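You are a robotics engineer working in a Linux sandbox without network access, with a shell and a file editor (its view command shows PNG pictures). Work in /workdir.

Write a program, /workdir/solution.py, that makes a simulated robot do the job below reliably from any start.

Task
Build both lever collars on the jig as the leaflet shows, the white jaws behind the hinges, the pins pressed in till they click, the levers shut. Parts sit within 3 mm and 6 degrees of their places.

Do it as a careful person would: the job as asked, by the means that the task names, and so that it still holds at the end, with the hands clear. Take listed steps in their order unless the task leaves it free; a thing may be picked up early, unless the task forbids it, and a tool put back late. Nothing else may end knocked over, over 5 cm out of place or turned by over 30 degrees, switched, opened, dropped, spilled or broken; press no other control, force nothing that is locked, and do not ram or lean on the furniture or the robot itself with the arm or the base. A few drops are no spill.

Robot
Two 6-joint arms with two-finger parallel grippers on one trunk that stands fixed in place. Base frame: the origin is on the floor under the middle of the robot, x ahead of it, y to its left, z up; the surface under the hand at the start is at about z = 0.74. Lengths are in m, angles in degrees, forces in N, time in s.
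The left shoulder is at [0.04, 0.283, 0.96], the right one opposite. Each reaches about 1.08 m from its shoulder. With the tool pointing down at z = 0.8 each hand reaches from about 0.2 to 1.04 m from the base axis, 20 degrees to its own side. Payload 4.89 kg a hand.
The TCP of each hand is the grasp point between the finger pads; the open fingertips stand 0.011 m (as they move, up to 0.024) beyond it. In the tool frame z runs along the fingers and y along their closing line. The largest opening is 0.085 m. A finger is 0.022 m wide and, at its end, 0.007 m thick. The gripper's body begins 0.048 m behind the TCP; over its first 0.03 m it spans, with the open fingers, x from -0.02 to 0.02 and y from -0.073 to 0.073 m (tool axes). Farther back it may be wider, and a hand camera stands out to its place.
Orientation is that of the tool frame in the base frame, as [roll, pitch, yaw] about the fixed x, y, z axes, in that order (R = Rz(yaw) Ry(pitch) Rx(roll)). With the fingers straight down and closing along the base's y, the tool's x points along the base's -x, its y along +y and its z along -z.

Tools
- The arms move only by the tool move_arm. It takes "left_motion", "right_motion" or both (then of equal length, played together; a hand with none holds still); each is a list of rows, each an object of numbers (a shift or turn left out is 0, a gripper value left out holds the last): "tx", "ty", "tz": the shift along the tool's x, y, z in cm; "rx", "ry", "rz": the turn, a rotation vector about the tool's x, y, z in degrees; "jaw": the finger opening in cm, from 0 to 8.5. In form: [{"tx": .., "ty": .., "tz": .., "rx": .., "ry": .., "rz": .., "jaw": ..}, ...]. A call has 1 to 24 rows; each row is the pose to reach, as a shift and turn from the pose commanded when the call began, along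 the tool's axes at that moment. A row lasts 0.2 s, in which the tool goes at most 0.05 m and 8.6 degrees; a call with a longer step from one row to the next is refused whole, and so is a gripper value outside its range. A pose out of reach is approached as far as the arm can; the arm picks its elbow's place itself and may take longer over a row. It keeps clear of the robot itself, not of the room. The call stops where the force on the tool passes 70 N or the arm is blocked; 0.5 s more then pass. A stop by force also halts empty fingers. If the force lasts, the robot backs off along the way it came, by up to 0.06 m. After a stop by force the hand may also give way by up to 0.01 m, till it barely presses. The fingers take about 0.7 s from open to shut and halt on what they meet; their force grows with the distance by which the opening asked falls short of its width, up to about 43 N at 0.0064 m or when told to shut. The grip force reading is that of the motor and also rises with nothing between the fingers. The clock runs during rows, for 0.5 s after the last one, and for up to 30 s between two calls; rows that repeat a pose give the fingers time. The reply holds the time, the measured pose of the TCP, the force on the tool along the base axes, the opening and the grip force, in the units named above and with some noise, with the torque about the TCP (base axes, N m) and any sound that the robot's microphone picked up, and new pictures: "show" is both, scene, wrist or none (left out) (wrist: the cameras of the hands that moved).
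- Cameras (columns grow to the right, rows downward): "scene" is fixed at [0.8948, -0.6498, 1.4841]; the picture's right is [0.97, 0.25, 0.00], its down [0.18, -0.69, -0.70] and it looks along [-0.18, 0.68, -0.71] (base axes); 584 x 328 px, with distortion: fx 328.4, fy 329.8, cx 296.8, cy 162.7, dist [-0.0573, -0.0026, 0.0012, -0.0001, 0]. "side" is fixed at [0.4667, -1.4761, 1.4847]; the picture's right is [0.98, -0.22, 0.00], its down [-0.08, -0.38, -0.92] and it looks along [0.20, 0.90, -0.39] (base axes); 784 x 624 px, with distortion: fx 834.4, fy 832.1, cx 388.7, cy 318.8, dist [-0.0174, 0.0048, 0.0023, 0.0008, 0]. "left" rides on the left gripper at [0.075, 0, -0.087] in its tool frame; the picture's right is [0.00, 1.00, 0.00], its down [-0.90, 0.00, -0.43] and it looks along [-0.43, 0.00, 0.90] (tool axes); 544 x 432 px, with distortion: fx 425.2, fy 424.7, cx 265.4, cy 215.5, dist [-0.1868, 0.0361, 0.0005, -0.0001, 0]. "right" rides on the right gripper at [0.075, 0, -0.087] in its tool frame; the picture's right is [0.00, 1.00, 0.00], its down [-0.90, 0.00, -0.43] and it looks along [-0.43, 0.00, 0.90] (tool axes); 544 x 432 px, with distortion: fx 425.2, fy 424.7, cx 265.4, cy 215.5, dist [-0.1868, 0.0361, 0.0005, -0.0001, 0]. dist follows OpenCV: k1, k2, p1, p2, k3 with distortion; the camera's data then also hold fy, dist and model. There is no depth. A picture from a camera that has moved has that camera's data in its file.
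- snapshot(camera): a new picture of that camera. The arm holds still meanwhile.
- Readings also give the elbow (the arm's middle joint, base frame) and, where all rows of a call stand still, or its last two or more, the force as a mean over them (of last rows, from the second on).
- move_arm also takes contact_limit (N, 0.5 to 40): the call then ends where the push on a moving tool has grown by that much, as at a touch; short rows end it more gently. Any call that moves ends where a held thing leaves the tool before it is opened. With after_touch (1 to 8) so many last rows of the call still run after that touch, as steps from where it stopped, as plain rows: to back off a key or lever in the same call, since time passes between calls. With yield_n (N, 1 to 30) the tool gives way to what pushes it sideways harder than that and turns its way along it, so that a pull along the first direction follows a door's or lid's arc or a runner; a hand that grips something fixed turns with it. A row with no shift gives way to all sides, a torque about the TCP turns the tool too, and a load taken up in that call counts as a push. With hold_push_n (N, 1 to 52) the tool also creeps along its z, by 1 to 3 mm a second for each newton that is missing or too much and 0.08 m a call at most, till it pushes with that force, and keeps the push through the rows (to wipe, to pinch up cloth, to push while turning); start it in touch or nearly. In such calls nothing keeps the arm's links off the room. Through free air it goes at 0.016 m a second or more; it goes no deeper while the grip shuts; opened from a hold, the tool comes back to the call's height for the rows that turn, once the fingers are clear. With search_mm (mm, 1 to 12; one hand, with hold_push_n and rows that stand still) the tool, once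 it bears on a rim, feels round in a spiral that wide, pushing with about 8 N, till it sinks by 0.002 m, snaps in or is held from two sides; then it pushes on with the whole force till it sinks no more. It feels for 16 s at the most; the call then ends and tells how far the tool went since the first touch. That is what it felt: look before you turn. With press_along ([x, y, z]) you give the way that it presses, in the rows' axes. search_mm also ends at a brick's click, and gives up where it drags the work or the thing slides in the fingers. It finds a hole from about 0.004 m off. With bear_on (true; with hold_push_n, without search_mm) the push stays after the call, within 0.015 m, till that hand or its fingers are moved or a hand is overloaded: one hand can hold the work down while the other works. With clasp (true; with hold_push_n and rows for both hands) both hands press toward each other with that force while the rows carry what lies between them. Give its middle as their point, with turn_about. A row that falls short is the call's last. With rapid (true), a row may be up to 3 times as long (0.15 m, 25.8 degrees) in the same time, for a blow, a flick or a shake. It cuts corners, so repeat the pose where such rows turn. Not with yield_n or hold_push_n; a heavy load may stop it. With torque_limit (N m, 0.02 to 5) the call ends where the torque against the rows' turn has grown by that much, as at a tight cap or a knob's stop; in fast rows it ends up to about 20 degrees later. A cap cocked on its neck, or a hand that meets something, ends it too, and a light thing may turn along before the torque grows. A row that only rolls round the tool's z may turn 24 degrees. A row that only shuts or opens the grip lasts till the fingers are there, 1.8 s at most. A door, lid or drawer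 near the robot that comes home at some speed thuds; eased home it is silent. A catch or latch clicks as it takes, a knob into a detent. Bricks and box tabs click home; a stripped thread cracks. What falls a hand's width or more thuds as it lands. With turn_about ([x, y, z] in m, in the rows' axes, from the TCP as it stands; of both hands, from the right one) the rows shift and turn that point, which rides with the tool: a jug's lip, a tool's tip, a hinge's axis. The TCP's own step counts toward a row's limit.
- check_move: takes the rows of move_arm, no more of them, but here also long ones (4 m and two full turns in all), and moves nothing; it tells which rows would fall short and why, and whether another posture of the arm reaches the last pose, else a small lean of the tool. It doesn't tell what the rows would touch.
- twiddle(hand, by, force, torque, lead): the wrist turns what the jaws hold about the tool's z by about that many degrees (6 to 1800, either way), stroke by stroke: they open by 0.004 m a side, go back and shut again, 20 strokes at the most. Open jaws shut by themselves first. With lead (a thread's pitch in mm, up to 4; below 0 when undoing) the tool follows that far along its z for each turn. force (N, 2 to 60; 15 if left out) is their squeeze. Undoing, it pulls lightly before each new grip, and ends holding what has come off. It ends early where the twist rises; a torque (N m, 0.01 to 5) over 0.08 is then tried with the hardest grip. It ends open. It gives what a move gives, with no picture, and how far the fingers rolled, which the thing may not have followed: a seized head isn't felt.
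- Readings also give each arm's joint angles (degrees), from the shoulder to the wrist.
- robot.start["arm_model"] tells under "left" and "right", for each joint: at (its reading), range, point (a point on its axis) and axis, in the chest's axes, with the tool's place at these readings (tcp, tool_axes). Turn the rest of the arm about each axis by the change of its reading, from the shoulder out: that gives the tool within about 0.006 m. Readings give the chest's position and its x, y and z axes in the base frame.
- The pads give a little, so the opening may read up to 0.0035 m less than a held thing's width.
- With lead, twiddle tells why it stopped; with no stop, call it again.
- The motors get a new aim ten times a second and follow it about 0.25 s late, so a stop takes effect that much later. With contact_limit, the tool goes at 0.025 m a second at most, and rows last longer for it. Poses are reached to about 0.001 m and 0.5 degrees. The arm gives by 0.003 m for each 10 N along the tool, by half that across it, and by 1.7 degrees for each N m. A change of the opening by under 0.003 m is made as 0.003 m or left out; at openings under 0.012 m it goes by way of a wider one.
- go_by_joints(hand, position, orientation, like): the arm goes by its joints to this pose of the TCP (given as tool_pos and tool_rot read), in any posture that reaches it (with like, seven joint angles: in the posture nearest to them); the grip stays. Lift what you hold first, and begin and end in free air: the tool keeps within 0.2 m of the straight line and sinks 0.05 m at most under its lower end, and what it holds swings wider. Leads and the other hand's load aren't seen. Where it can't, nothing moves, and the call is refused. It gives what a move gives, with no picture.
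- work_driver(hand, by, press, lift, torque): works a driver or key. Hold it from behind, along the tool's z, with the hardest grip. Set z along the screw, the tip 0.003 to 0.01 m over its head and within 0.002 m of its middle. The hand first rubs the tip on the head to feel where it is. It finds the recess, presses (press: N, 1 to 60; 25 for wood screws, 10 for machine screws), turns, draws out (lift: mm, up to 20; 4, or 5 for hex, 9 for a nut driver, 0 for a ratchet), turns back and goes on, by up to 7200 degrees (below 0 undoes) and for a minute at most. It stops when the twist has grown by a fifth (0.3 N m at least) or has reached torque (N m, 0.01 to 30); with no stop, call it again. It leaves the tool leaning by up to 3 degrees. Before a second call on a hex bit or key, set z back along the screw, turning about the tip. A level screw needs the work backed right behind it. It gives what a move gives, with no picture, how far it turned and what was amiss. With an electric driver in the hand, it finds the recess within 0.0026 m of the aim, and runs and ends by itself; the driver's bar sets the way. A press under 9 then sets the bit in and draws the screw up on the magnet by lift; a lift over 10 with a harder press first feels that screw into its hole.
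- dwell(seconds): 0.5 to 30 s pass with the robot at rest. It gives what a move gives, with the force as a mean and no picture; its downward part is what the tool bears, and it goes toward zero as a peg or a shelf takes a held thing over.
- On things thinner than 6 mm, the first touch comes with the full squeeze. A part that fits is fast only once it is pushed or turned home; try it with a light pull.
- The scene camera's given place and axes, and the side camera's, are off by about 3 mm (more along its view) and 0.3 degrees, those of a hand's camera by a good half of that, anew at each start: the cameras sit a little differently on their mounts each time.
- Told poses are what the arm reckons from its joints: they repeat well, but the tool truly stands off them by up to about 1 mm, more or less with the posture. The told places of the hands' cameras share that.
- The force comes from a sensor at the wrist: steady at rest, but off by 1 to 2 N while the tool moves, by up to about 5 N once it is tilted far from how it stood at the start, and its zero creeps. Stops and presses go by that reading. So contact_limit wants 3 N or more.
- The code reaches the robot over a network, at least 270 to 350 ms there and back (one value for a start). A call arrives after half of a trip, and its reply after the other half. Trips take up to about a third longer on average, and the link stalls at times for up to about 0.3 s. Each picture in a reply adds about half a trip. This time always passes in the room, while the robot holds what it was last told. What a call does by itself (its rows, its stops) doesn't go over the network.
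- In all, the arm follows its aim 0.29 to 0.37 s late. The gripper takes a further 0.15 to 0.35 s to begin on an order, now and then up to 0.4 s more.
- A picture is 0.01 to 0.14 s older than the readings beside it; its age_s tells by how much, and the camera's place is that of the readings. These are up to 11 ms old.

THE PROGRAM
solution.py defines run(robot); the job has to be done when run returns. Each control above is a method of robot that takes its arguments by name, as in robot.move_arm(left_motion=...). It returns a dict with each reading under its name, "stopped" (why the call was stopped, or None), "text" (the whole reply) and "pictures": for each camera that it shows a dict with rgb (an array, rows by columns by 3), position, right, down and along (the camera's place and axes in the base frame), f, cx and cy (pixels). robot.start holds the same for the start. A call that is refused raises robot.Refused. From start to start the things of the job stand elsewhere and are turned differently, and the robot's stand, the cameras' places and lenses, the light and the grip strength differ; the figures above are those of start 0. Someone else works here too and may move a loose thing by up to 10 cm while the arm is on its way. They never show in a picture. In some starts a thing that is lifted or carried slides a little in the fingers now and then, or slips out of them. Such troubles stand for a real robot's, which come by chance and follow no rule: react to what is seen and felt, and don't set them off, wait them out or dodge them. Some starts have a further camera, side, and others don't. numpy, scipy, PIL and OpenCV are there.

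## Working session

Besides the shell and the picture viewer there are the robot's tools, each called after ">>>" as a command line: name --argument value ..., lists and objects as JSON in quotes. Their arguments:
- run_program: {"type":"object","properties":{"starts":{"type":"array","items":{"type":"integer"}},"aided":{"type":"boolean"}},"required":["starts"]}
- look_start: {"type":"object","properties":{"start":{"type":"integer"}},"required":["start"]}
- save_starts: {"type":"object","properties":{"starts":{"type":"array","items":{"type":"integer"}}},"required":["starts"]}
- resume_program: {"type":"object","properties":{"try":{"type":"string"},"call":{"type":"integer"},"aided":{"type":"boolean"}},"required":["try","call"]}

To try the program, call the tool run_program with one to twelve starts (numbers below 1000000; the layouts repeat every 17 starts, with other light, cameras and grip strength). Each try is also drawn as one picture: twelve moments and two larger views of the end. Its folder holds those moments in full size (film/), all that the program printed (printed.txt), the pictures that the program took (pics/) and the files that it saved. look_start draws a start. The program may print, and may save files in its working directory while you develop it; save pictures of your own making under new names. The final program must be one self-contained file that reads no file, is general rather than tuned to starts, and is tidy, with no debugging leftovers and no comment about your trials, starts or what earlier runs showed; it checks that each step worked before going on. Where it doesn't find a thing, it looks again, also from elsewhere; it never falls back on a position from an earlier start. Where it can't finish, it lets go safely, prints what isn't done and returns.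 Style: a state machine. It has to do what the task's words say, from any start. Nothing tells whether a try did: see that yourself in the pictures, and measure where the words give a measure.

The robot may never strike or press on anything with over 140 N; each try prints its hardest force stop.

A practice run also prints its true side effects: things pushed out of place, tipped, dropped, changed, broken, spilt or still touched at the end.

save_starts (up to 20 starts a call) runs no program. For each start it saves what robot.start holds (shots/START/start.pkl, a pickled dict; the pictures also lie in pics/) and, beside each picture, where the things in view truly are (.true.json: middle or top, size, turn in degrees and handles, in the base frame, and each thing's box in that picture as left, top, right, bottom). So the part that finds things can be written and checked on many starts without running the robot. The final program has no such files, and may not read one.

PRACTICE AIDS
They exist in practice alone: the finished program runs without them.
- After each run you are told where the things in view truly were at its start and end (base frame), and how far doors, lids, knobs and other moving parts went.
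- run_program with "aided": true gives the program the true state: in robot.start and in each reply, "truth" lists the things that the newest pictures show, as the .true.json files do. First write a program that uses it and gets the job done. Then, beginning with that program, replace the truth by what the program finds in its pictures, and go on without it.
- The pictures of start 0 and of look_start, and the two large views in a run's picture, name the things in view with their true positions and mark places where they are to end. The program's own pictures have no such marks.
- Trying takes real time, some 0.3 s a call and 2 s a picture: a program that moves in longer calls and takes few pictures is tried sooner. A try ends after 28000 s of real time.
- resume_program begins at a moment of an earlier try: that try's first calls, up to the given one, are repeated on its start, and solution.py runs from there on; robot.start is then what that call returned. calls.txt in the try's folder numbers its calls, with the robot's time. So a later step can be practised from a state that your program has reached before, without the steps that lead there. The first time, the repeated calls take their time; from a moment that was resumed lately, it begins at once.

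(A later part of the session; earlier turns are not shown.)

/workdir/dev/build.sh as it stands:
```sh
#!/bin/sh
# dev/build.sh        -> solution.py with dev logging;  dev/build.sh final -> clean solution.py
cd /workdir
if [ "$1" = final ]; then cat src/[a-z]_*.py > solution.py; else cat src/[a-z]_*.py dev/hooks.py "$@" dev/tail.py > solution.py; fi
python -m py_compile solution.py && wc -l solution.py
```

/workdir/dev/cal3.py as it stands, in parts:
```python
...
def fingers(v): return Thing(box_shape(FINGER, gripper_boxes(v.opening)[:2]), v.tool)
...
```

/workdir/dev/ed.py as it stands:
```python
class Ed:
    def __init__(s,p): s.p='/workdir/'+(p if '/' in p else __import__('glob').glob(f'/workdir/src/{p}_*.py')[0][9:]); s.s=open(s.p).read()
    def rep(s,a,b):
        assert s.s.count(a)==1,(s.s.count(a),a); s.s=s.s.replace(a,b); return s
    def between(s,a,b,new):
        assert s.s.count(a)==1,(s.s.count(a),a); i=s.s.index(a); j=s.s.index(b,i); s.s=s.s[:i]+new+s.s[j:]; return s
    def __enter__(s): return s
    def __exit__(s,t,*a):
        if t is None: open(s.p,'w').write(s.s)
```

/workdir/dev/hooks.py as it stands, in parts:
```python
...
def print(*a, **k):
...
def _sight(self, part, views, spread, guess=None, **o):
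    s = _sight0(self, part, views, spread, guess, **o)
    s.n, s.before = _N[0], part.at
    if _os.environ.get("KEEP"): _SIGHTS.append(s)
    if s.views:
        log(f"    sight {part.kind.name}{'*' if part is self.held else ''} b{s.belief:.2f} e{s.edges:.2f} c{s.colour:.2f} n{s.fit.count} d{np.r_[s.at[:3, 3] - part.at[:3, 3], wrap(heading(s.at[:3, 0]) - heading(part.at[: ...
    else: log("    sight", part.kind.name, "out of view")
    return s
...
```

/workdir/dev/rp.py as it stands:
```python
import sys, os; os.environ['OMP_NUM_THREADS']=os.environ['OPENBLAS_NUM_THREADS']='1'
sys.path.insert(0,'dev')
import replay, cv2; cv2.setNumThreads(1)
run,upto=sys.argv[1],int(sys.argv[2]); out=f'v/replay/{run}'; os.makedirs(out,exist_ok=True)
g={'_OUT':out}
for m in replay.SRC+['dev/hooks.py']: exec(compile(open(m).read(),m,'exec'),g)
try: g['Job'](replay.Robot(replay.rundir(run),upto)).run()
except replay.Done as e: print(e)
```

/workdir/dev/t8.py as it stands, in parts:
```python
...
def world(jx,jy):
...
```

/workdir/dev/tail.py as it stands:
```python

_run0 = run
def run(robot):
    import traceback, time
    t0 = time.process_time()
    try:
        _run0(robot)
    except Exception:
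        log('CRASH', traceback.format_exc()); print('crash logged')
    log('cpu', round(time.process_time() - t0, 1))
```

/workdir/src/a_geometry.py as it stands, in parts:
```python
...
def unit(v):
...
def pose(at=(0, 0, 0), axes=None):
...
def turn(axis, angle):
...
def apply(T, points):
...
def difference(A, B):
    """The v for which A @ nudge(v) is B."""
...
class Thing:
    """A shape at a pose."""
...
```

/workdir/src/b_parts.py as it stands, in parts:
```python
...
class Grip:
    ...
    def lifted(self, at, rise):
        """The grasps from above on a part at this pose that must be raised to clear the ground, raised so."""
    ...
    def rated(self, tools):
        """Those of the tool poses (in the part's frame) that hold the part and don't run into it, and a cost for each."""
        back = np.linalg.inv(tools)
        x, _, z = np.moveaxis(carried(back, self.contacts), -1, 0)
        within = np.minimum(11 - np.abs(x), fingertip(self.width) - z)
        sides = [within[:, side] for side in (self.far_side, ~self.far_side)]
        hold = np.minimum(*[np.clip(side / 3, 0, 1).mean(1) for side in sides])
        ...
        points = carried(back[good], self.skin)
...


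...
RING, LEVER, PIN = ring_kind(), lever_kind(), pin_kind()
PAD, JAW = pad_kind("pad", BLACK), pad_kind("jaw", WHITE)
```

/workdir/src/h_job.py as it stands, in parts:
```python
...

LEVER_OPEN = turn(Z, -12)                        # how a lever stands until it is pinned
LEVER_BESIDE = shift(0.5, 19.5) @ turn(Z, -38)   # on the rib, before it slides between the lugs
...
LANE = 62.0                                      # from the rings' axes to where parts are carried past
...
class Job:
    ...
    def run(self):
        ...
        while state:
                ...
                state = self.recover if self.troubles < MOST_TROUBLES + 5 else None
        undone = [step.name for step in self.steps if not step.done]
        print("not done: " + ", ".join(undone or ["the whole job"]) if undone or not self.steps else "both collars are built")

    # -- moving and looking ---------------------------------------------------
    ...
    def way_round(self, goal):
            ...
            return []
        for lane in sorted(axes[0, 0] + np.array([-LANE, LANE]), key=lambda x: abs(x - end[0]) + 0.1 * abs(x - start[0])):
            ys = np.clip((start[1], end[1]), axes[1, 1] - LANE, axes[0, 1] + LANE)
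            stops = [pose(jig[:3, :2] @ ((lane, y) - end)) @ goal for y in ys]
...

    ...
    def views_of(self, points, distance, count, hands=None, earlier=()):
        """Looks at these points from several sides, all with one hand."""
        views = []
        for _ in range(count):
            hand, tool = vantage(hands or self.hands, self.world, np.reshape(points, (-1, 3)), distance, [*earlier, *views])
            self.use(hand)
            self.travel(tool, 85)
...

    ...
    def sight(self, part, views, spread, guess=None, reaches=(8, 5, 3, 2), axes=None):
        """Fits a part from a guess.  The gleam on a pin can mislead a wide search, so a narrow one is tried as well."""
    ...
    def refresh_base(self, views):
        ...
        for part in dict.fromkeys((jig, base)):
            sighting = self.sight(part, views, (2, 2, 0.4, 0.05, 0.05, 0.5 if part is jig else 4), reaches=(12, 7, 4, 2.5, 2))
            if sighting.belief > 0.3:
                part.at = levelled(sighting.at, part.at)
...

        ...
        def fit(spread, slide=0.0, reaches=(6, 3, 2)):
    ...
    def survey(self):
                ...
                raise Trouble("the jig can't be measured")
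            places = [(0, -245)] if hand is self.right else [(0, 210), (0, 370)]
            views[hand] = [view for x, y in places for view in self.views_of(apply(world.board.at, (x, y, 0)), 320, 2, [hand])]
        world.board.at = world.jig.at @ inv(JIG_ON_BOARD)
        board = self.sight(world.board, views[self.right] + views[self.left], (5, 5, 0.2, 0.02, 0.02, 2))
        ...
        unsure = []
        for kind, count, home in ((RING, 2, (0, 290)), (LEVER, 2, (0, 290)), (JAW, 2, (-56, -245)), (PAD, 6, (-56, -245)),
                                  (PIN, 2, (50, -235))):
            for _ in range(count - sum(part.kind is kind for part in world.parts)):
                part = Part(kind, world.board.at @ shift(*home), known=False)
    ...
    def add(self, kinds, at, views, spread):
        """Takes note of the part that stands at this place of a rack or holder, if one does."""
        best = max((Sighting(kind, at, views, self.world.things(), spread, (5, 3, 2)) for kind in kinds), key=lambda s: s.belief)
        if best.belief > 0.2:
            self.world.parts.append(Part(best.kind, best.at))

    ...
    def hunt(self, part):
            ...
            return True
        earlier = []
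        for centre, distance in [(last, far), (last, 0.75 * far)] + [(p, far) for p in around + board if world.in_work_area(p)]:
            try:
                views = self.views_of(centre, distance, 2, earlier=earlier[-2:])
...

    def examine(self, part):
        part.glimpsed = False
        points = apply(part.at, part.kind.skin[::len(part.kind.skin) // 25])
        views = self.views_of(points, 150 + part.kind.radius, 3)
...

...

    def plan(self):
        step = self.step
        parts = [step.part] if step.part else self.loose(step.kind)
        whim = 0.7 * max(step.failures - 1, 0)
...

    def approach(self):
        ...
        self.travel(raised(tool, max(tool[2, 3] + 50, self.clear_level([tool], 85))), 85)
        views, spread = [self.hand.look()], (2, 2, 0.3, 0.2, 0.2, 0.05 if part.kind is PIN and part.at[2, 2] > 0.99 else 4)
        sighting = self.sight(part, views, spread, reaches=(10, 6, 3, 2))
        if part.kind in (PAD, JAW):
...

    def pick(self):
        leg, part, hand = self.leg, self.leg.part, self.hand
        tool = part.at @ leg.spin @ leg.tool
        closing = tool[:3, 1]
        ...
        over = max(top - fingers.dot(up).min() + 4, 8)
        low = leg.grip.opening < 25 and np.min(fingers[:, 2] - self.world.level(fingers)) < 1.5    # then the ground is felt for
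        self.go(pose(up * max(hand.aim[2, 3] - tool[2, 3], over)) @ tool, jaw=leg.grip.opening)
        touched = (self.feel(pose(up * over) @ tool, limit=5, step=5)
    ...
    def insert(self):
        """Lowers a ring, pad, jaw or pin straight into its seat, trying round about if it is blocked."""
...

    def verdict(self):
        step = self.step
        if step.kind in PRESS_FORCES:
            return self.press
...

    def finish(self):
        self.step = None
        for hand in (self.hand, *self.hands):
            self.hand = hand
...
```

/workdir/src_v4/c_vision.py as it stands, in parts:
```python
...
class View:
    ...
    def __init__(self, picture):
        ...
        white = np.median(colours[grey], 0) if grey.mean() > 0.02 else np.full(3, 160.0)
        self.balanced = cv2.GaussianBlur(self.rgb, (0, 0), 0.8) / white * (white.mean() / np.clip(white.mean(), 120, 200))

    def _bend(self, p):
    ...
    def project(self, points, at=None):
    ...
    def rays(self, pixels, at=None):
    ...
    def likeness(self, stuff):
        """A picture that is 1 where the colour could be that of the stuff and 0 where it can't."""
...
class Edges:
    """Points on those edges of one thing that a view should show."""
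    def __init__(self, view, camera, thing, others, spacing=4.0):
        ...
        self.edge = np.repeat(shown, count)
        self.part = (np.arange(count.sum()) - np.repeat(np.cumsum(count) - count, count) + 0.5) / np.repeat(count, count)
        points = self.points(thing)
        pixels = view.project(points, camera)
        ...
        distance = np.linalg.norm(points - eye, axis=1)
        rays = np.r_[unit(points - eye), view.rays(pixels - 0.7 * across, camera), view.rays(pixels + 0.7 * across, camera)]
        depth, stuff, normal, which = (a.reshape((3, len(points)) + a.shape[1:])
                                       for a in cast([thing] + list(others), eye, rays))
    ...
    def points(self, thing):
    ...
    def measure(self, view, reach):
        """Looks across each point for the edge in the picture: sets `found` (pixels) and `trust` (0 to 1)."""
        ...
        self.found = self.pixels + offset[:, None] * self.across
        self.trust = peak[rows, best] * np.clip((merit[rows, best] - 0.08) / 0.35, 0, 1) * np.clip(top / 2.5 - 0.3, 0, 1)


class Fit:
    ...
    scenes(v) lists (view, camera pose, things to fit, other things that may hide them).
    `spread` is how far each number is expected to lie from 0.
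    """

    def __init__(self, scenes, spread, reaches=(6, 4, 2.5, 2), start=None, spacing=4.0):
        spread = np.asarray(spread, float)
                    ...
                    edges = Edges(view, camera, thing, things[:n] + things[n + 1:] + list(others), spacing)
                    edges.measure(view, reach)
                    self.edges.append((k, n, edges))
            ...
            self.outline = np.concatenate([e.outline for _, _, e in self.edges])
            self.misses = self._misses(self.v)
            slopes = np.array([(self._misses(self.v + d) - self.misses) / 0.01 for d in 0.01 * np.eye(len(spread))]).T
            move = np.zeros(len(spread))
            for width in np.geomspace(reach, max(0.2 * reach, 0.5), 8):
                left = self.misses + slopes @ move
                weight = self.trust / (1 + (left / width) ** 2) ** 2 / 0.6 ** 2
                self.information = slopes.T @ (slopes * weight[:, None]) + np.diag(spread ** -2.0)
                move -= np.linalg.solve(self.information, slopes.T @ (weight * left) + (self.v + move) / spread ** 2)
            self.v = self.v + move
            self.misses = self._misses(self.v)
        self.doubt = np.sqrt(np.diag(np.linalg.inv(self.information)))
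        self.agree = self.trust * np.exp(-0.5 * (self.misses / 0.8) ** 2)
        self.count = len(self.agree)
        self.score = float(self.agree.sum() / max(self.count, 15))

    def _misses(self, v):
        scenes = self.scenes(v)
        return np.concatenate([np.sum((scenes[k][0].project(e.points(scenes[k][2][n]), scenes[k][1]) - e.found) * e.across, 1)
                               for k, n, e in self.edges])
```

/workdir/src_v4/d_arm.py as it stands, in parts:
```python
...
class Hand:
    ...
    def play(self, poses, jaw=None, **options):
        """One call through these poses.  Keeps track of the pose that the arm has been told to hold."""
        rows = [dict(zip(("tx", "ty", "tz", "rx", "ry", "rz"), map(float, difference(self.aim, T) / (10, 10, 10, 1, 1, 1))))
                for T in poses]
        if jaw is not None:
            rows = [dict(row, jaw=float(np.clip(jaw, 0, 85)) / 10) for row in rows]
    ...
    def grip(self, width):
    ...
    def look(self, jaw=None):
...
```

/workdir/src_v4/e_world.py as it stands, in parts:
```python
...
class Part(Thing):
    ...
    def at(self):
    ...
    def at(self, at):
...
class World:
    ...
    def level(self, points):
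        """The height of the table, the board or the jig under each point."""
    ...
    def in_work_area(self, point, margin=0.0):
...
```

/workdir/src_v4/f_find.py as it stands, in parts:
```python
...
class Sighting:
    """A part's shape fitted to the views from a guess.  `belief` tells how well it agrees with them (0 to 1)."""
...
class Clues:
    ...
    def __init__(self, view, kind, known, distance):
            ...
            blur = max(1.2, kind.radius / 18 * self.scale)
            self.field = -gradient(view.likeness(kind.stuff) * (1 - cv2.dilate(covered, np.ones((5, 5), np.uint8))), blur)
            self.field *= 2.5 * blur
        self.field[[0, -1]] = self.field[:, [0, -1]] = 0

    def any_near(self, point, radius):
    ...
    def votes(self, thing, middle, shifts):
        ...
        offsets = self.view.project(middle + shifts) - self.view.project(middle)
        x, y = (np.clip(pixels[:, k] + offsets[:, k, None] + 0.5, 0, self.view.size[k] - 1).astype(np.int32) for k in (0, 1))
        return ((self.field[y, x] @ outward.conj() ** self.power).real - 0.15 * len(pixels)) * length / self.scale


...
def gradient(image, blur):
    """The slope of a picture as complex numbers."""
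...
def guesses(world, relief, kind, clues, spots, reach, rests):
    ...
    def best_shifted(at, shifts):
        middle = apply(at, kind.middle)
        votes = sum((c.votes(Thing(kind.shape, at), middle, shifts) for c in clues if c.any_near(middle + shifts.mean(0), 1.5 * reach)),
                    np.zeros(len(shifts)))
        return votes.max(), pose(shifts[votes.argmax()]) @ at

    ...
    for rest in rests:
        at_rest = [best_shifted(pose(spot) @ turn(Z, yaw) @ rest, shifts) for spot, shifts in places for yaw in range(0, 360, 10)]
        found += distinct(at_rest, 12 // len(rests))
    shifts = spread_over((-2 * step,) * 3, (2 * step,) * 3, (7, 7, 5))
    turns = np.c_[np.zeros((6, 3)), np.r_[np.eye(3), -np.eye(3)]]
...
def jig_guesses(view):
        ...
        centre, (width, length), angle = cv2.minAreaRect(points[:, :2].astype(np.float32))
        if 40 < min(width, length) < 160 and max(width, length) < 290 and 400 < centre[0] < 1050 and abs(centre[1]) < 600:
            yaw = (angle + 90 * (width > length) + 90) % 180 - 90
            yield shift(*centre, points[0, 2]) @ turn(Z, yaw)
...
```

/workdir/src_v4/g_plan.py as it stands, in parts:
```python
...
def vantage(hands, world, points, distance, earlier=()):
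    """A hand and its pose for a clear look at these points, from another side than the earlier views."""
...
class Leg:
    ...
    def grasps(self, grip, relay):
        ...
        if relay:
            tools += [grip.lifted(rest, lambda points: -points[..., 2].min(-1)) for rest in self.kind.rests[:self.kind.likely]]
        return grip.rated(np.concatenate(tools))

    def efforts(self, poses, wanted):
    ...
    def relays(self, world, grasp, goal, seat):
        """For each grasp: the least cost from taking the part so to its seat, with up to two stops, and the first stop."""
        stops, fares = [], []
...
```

```bash
cd /workdir && python3 - <<'EOF'
import sys, re
sys.path.insert(0,'/workdir/dev')
from ed import Ed
with Ed('b') as e:
    e.rep('''"""Those of the tool poses (in the part's frame) that hold the part and don't run into it, and a cost for each."""''',
          '''"""Those of the tool poses (in the part's frame) that hold the part without running into it, with costs."""''')
with Ed('c') as e:
    e.rep('''        self.balanced = cv2.GaussianBlur(self.rgb, (0, 0), 0.8) / white * (white.mean() / np.clip(white.mean(), 120, 200))
''','''        exposure = white.mean() / np.clip(white.mean(), 120, 200)
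        self.balanced = cv2.GaussianBlur(self.rgb, (0, 0), 0.8) / white * exposure
''')
    e.rep('''        self.part = (np.arange(count.sum()) - np.repeat(np.cumsum(count) - count, count) + 0.5) / np.repeat(count, count)
''','''        rank = np.arange(count.sum()) - np.repeat(np.cumsum(count) - count, count)
        self.part = (rank + 0.5) / np.repeat(count, count)
''')
    e.rep('''        rays = np.r_[unit(points - eye), view.rays(pixels - 0.7 * across, camera), view.rays(pixels + 0.7 * across, camera)]
''','''        rays = np.concatenate([unit(points - eye)] + [view.rays(pixels + k * across, camera) for k in (-0.7, 0.7)])
''')
    e.rep('''        self.trust = peak[rows, best] * np.clip((merit[rows, best] - 0.08) / 0.35, 0, 1) * np.clip(top / 2.5 - 0.3, 0, 1)
''','''        contrast = np.clip((merit[rows, best] - 0.08) / 0.35, 0, 1)
        self.trust = peak[rows, best] * contrast * np.clip(top / 2.5 - 0.3, 0, 1)
''')
    e.between('''    def __init__(self, scenes, spread, reaches=(6, 4, 2.5, 2), start=None''','''                    edges.measure(view, reach)''','''    def __init__(self, scenes, spread, reaches):
        spread = np.asarray(spread, float)
        self.scenes, self.v = scenes, np.zeros(len(spread))
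        for reach in reaches:
            self.edges = []
            for k, (view, camera, things, others) in enumerate(scenes(self.v)):
                for n, thing in enumerate(things):
                    edges = Edges(view, camera, thing, things[:n] + things[n + 1:] + list(others))
''')
    e.between('''            self.misses = self._misses(self.v)
            slopes''','''for k, n, e in self.edges])''','''            misses = self._misses(self.v)
            slopes = np.array([(self._misses(self.v + d) - misses) / 0.01 for d in 0.01 * np.eye(len(spread))]).T
            move = np.zeros(len(spread))
            for width in np.geomspace(reach, max(0.2 * reach, 0.5), 8):
                left = misses + slopes @ move
                weight = self.trust / (1 + (left / width) ** 2) ** 2 / 0.6 ** 2
                information = slopes.T @ (slopes * weight[:, None]) + np.diag(spread ** -2.0)
                move -= np.linalg.solve(information, slopes.T @ (weight * left) + (self.v + move) / spread ** 2)
            self.v = self.v + move
        self.agree = self.trust * np.exp(-0.5 * (self._misses(self.v) / 0.8) ** 2)
        self.score = float(self.agree.sum() / max(len(self.agree), 15))

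    def _misses(self, v):
        """How far each edge point lies from where it was found, in pixels."""
        scenes, misses = self.scenes(v), []
        for k, n, edges in self.edges:
            view, camera, things, _ = scenes[k]
            misses.append(np.sum((view.project(edges.points(things[n]), camera) - edges.found) * edges.across, 1))
        return np.concatenate(misses)
@@''')
    e.rep('''@@for k, n, e in self.edges])
''','')
    e.rep('''    `spread` is how far each number is expected to lie from 0.
''','''    `spread` is how far each number is expected to lie from 0; `reaches` are how far edges are sought, round by round.
''')
with Ed('dev/hooks.py') as e:
    e.rep('s.fit.count','len(s.fit.agree)')
with Ed('d') as e:
    e.rep('''        rows = [dict(zip(("tx", "ty", "tz", "rx", "ry", "rz"), map(float, difference(self.aim, T) / (10, 10, 10, 1, 1, 1))))
                for T in poses]
''','''        steps = [difference(self.aim, T) / (10, 10, 10, 1, 1, 1) for T in poses]
        rows = [dict(zip(("tx", "ty", "tz", "rx", "ry", "rz"), map(float, step))) for step in steps]
''')
with Ed('f') as e:
    e.rep('''            self.field = -gradient(view.likeness(kind.stuff) * (1 - cv2.dilate(covered, np.ones((5, 5), np.uint8))), blur)
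            self.field *= 2.5 * blur
''','''            free = 1 - cv2.dilate(covered, np.ones((5, 5), np.uint8))
            self.field = -gradient(view.likeness(kind.stuff) * free, blur)
            self.field *= 2.5 * blur
''')
    e.rep('''        x, y = (np.clip(pixels[:, k] + offsets[:, k, None] + 0.5, 0, self.view.size[k] - 1).astype(np.int32) for k in (0, 1))
''','''        x, y = (np.clip(pixels[:, k] + offsets[:, k, None] + 0.5, 0, self.view.size[k] - 1).astype(np.int32)
                for k in (0, 1))
''')
    e.rep('''        votes = sum((c.votes(Thing(kind.shape, at), middle, shifts) for c in clues if c.any_near(middle + shifts.mean(0), 1.5 * reach)),
                    np.zeros(len(shifts)))
''','''        telling = [c for c in clues if c.any_near(middle + shifts.mean(0), 1.5 * reach)]
        votes = sum((c.votes(Thing(kind.shape, at), middle, shifts) for c in telling), np.zeros(len(shifts)))
''')
    e.rep('''        at_rest = [best_shifted(pose(spot) @ turn(Z, yaw) @ rest, shifts) for spot, shifts in places for yaw in range(0, 360, 10)]
''','''        at_rest = [best_shifted(pose(spot) @ turn(Z, yaw) @ rest, shifts)
                   for spot, shifts in places for yaw in range(0, 360, 10)]
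''')
    e.rep('''        if 40 < min(width, length) < 160 and max(width, length) < 290 and 400 < centre[0] < 1050 and abs(centre[1]) < 600:
''','''        within_reach = 400 < centre[0] < 1050 and abs(centre[1]) < 600
        if within_reach and 40 < min(width, length) < 160 and max(width, length) < 290:
''')
with Ed('g') as e:
    e.rep('''            tools += [grip.lifted(rest, lambda points: -points[..., 2].min(-1)) for rest in self.kind.rests[:self.kind.likely]]
''','''            tools += [grip.lifted(rest, lambda points: -points[..., 2].min(-1))
                      for rest in self.kind.rests[:self.kind.likely]]
''')
    e.rep('''"""For each grasp: the least cost from taking the part so to its seat, with up to two stops, and the first stop."""''',
          '''"""For each grasp: the least cost of the way to the seat with up to two stops, and the first stop."""''')
with Ed('h') as e:
    e.rep('''        undone = [step.name for step in self.steps if not step.done]
        print("not done: " + ", ".join(undone or ["the whole job"]) if undone or not self.steps else "both collars are built")
''','''        undone = [step.name for step in self.steps if not step.done] if self.steps else ["the whole job"]
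        print("not done: " + ", ".join(undone) if undone else "both collars are built")
''')
    e.rep('''        for lane in sorted(axes[0, 0] + np.array([-LANE, LANE]), key=lambda x: abs(x - end[0]) + 0.1 * abs(x - start[0])):
''','''        lanes = axes[0, 0] + np.array([-LANE, LANE])
        for lane in sorted(lanes, key=lambda x: abs(x - end[0]) + 0.1 * abs(x - start[0])):
''')
    e.rep('''        views = []
        for _ in range(count):
            hand, tool = vantage(hands or self.hands, self.world, np.reshape(points, (-1, 3)), distance, [*earlier, *views])
''','''        points, views = np.reshape(points, (-1, 3)), []
        for _ in range(count):
            hand, tool = vantage(hands or self.hands, self.world, points, distance, [*earlier, *views])
''')
    e.rep('''            sighting = self.sight(part, views, (2, 2, 0.4, 0.05, 0.05, 0.5 if part is jig else 4), reaches=(12, 7, 4, 2.5, 2))
''','''            spread = (2, 2, 0.4, 0.05, 0.05, 0.5 if part is jig else 4)
            sighting = self.sight(part, views, spread, reaches=(12, 7, 4, 2.5, 2))
''')
    e.rep('''            places = [(0, -245)] if hand is self.right else [(0, 210), (0, 370)]
            views[hand] = [view for x, y in places for view in self.views_of(apply(world.board.at, (x, y, 0)), 320, 2, [hand])]
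''','''            places = apply(world.board.at, [(0, -245, 0)] if hand is self.right else [(0, 210, 0), (0, 370, 0)])
            views[hand] = [view for place in places for view in self.views_of(place, 320, 2, [hand])]
''')
    e.rep('''        for kind, count, home in ((RING, 2, (0, 290)), (LEVER, 2, (0, 290)), (JAW, 2, (-56, -245)), (PAD, 6, (-56, -245)),
                                  (PIN, 2, (50, -235))):
''','''        for kind, count, home in STOCK:
''')
    e.rep('''LEVER_OPEN = turn''','''# How many parts there are of each kind, and at which end of the board they are looked for first.
STOCK = ((RING, 2, (0, 290)), (LEVER, 2, (0, 290)), (JAW, 2, (-56, -245)), (PAD, 6, (-56, -245)), (PIN, 2, (50, -235)))
LEVER_OPEN = turn''')
    e.rep('''        best = max((Sighting(kind, at, views, self.world.things(), spread, (5, 3, 2)) for kind in kinds), key=lambda s: s.belief)
''','''        others = self.world.things()
        best = max((Sighting(kind, at, views, others, spread, (5, 3, 2)) for kind in kinds), key=lambda s: s.belief)
''')
    e.rep('''        earlier = []
        for centre, distance in [(last, far), (last, 0.75 * far)] + [(p, far) for p in around + board if world.in_work_area(p)]:
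''','''        elsewhere, earlier = [(p, far) for p in around + board if world.in_work_area(p)], []
        for centre, distance in [(last, far), (last, 0.75 * far)] + elsewhere:
''')
    e.rep('''        views, spread = [self.hand.look()], (2, 2, 0.3, 0.2, 0.2, 0.05 if part.kind is PIN and part.at[2, 2] > 0.99 else 4)
''','''        round_from_above = part.kind is PIN and part.at[2, 2] > 0.99
        views, spread = [self.hand.look()], (2, 2, 0.3, 0.2, 0.2, 0.05 if round_from_above else 4)
''')
    e.rep('''        low = leg.grip.opening < 25 and np.min(fingers[:, 2] - self.world.level(fingers)) < 1.5    # then the ground is felt for
''','''        low = leg.grip.opening < 25 and np.min(fingers[:, 2] - self.world.level(fingers)) < 1.5
''')
    e.rep('''    def pick(self):
''','''    def pick(self):
        """Comes down round the part and grips it.  For a low grip the fingers first feel for the ground."""
''')
    e.rep('''    def plan(self):
''','''    def plan(self):
        """Chooses the part, the hand and the grasp; after failures it tries other ways."""
''')
    e.rep('''    def verdict(self):
''','''    def verdict(self):
        """Decides what a part that has been seen in its seat still needs."""
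''')
    e.rep('''    def examine(self, part):
''','''    def examine(self, part):
        """Looks at a glimpsed part from three sides.  Tells whether it is there."""
''')
    e.rep('''    def finish(self):
''','''    def finish(self):
        """Takes both hands clear of the work."""
''')
EOF
awk 'length>120{print FILENAME":"FNR": "length}' src/*.py; dev/build.sh final; sed -n '/^class Fit/,$p' src/c_vision.py
```

```text
2063 solution.py
class Fit:
    """Finds the numbers v for which scenes(v) best explains the edges in the pictures.

    scenes(v) lists (view, camera pose, things to fit, other things that may hide them).
    `spread` is how far each number is expected to lie from 0; `reaches` are how far edges are sought, round by round.
    """

    def __init__(self, scenes, spread, reaches):
        spread = np.asarray(spread, float)
        self.scenes, self.v = scenes, np.zeros(len(spread))
        for reach in reaches:
            self.edges = []
            for k, (view, camera, things, others) in enumerate(scenes(self.v)):
                for n, thing in enumerate(things):
                    edges = Edges(view, camera, thing, things[:n] + things[n + 1:] + list(others))
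                    edges.measure(view, reach)
                    self.edges.append((k, n, edges))
            self.trust = np.concatenate([e.trust for _, _, e in self.edges])
            self.outline = np.concatenate([e.outline for _, _, e in self.edges])
            misses = self._misses(self.v)
            slopes = np.array([(self._misses(self.v + d) - misses) / 0.01 for d in 0.01 * np.eye(len(spread))]).T
            move = np.zeros(len(spread))
            for width in np.geomspace(reach, max(0.2 * reach, 0.5), 8):
                left = misses + slopes @ move
                weight = self.trust / (1 + (left / width) ** 2) ** 2 / 0.6 ** 2
                information = slopes.T @ (slopes * weight[:, None]) + np.diag(spread ** -2.0)
                move -= np.linalg.solve(information, slopes.T @ (weight * left) + (self.v + move) / spread ** 2)
            self.v = self.v + move
        self.agree = self.trust * np.exp(-0.5 * (self._misses(self.v) / 0.8) ** 2)
        self.score = float(self.agree.sum() / max(len(self.agree), 15))

    def _misses(self, v):
        """How far each edge point lies from where it was found, in pixels."""
        scenes, misses = self.scenes(v), []
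        for k, n, edges in self.edges:
            view, camera, things, _ = scenes[k]
            misses.append(np.sum((view.project(edges.points(things[n]), camera) - edges.found) * edges.across, 1))
        return np.concatenate(misses)
```

```bash
cd /workdir && (timeout 570 python dev/rp.py 021_start97 9999 & timeout 570 python dev/rp.py 021_start91 9999; wait); for r in 97 91; do diff <(sed 's/cpu [0-9.]*//' runs/021_start$r/log.txt) <(sed 's/cpu [0-9.]*//' v/replay/021_start$r/log.txt) | head -8 | cut -c1-180; wc -l v/replay/021_start$r/log.txt; done
```

```text
both collars are built
diverged at 311
409d408
< [413] 
408 v/replay/021_start97/log.txt
247c247
< [309]   leg right cost 1.1 grip 0 part [ 679.1 -325.6  752.3] y1.1 t0.0 lean 0 roll -85 via None 
---
> [309]   leg right cost 1.4 grip 0 part [ 679.1 -325.6  752.3] y1.1 t0.0 lean 10 roll -81 via None 
249,462d248
< [311]     sight pad b0.54 e0.58 c0.97 n56 d[ 0.4 -0.1 -0.  -6.8] T:[0.6 0.3 0.8] yaw -7.6 tilt 0/0
< [311]     sight pad b0.60 e0.64 c0.96 n53 d[  0.7   0.4  -0.  173.2] T:[0.8 0.7 0.8] yaw 172.4 tilt 0/0
< [311] > pick t799
248 v/replay/021_start91/log.txt
```

```bash
cd /workdir && dev/build.sh final && cp -r src src_v5 && cp solution.py final_v5.py
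```

```text
2063 solution.py
```

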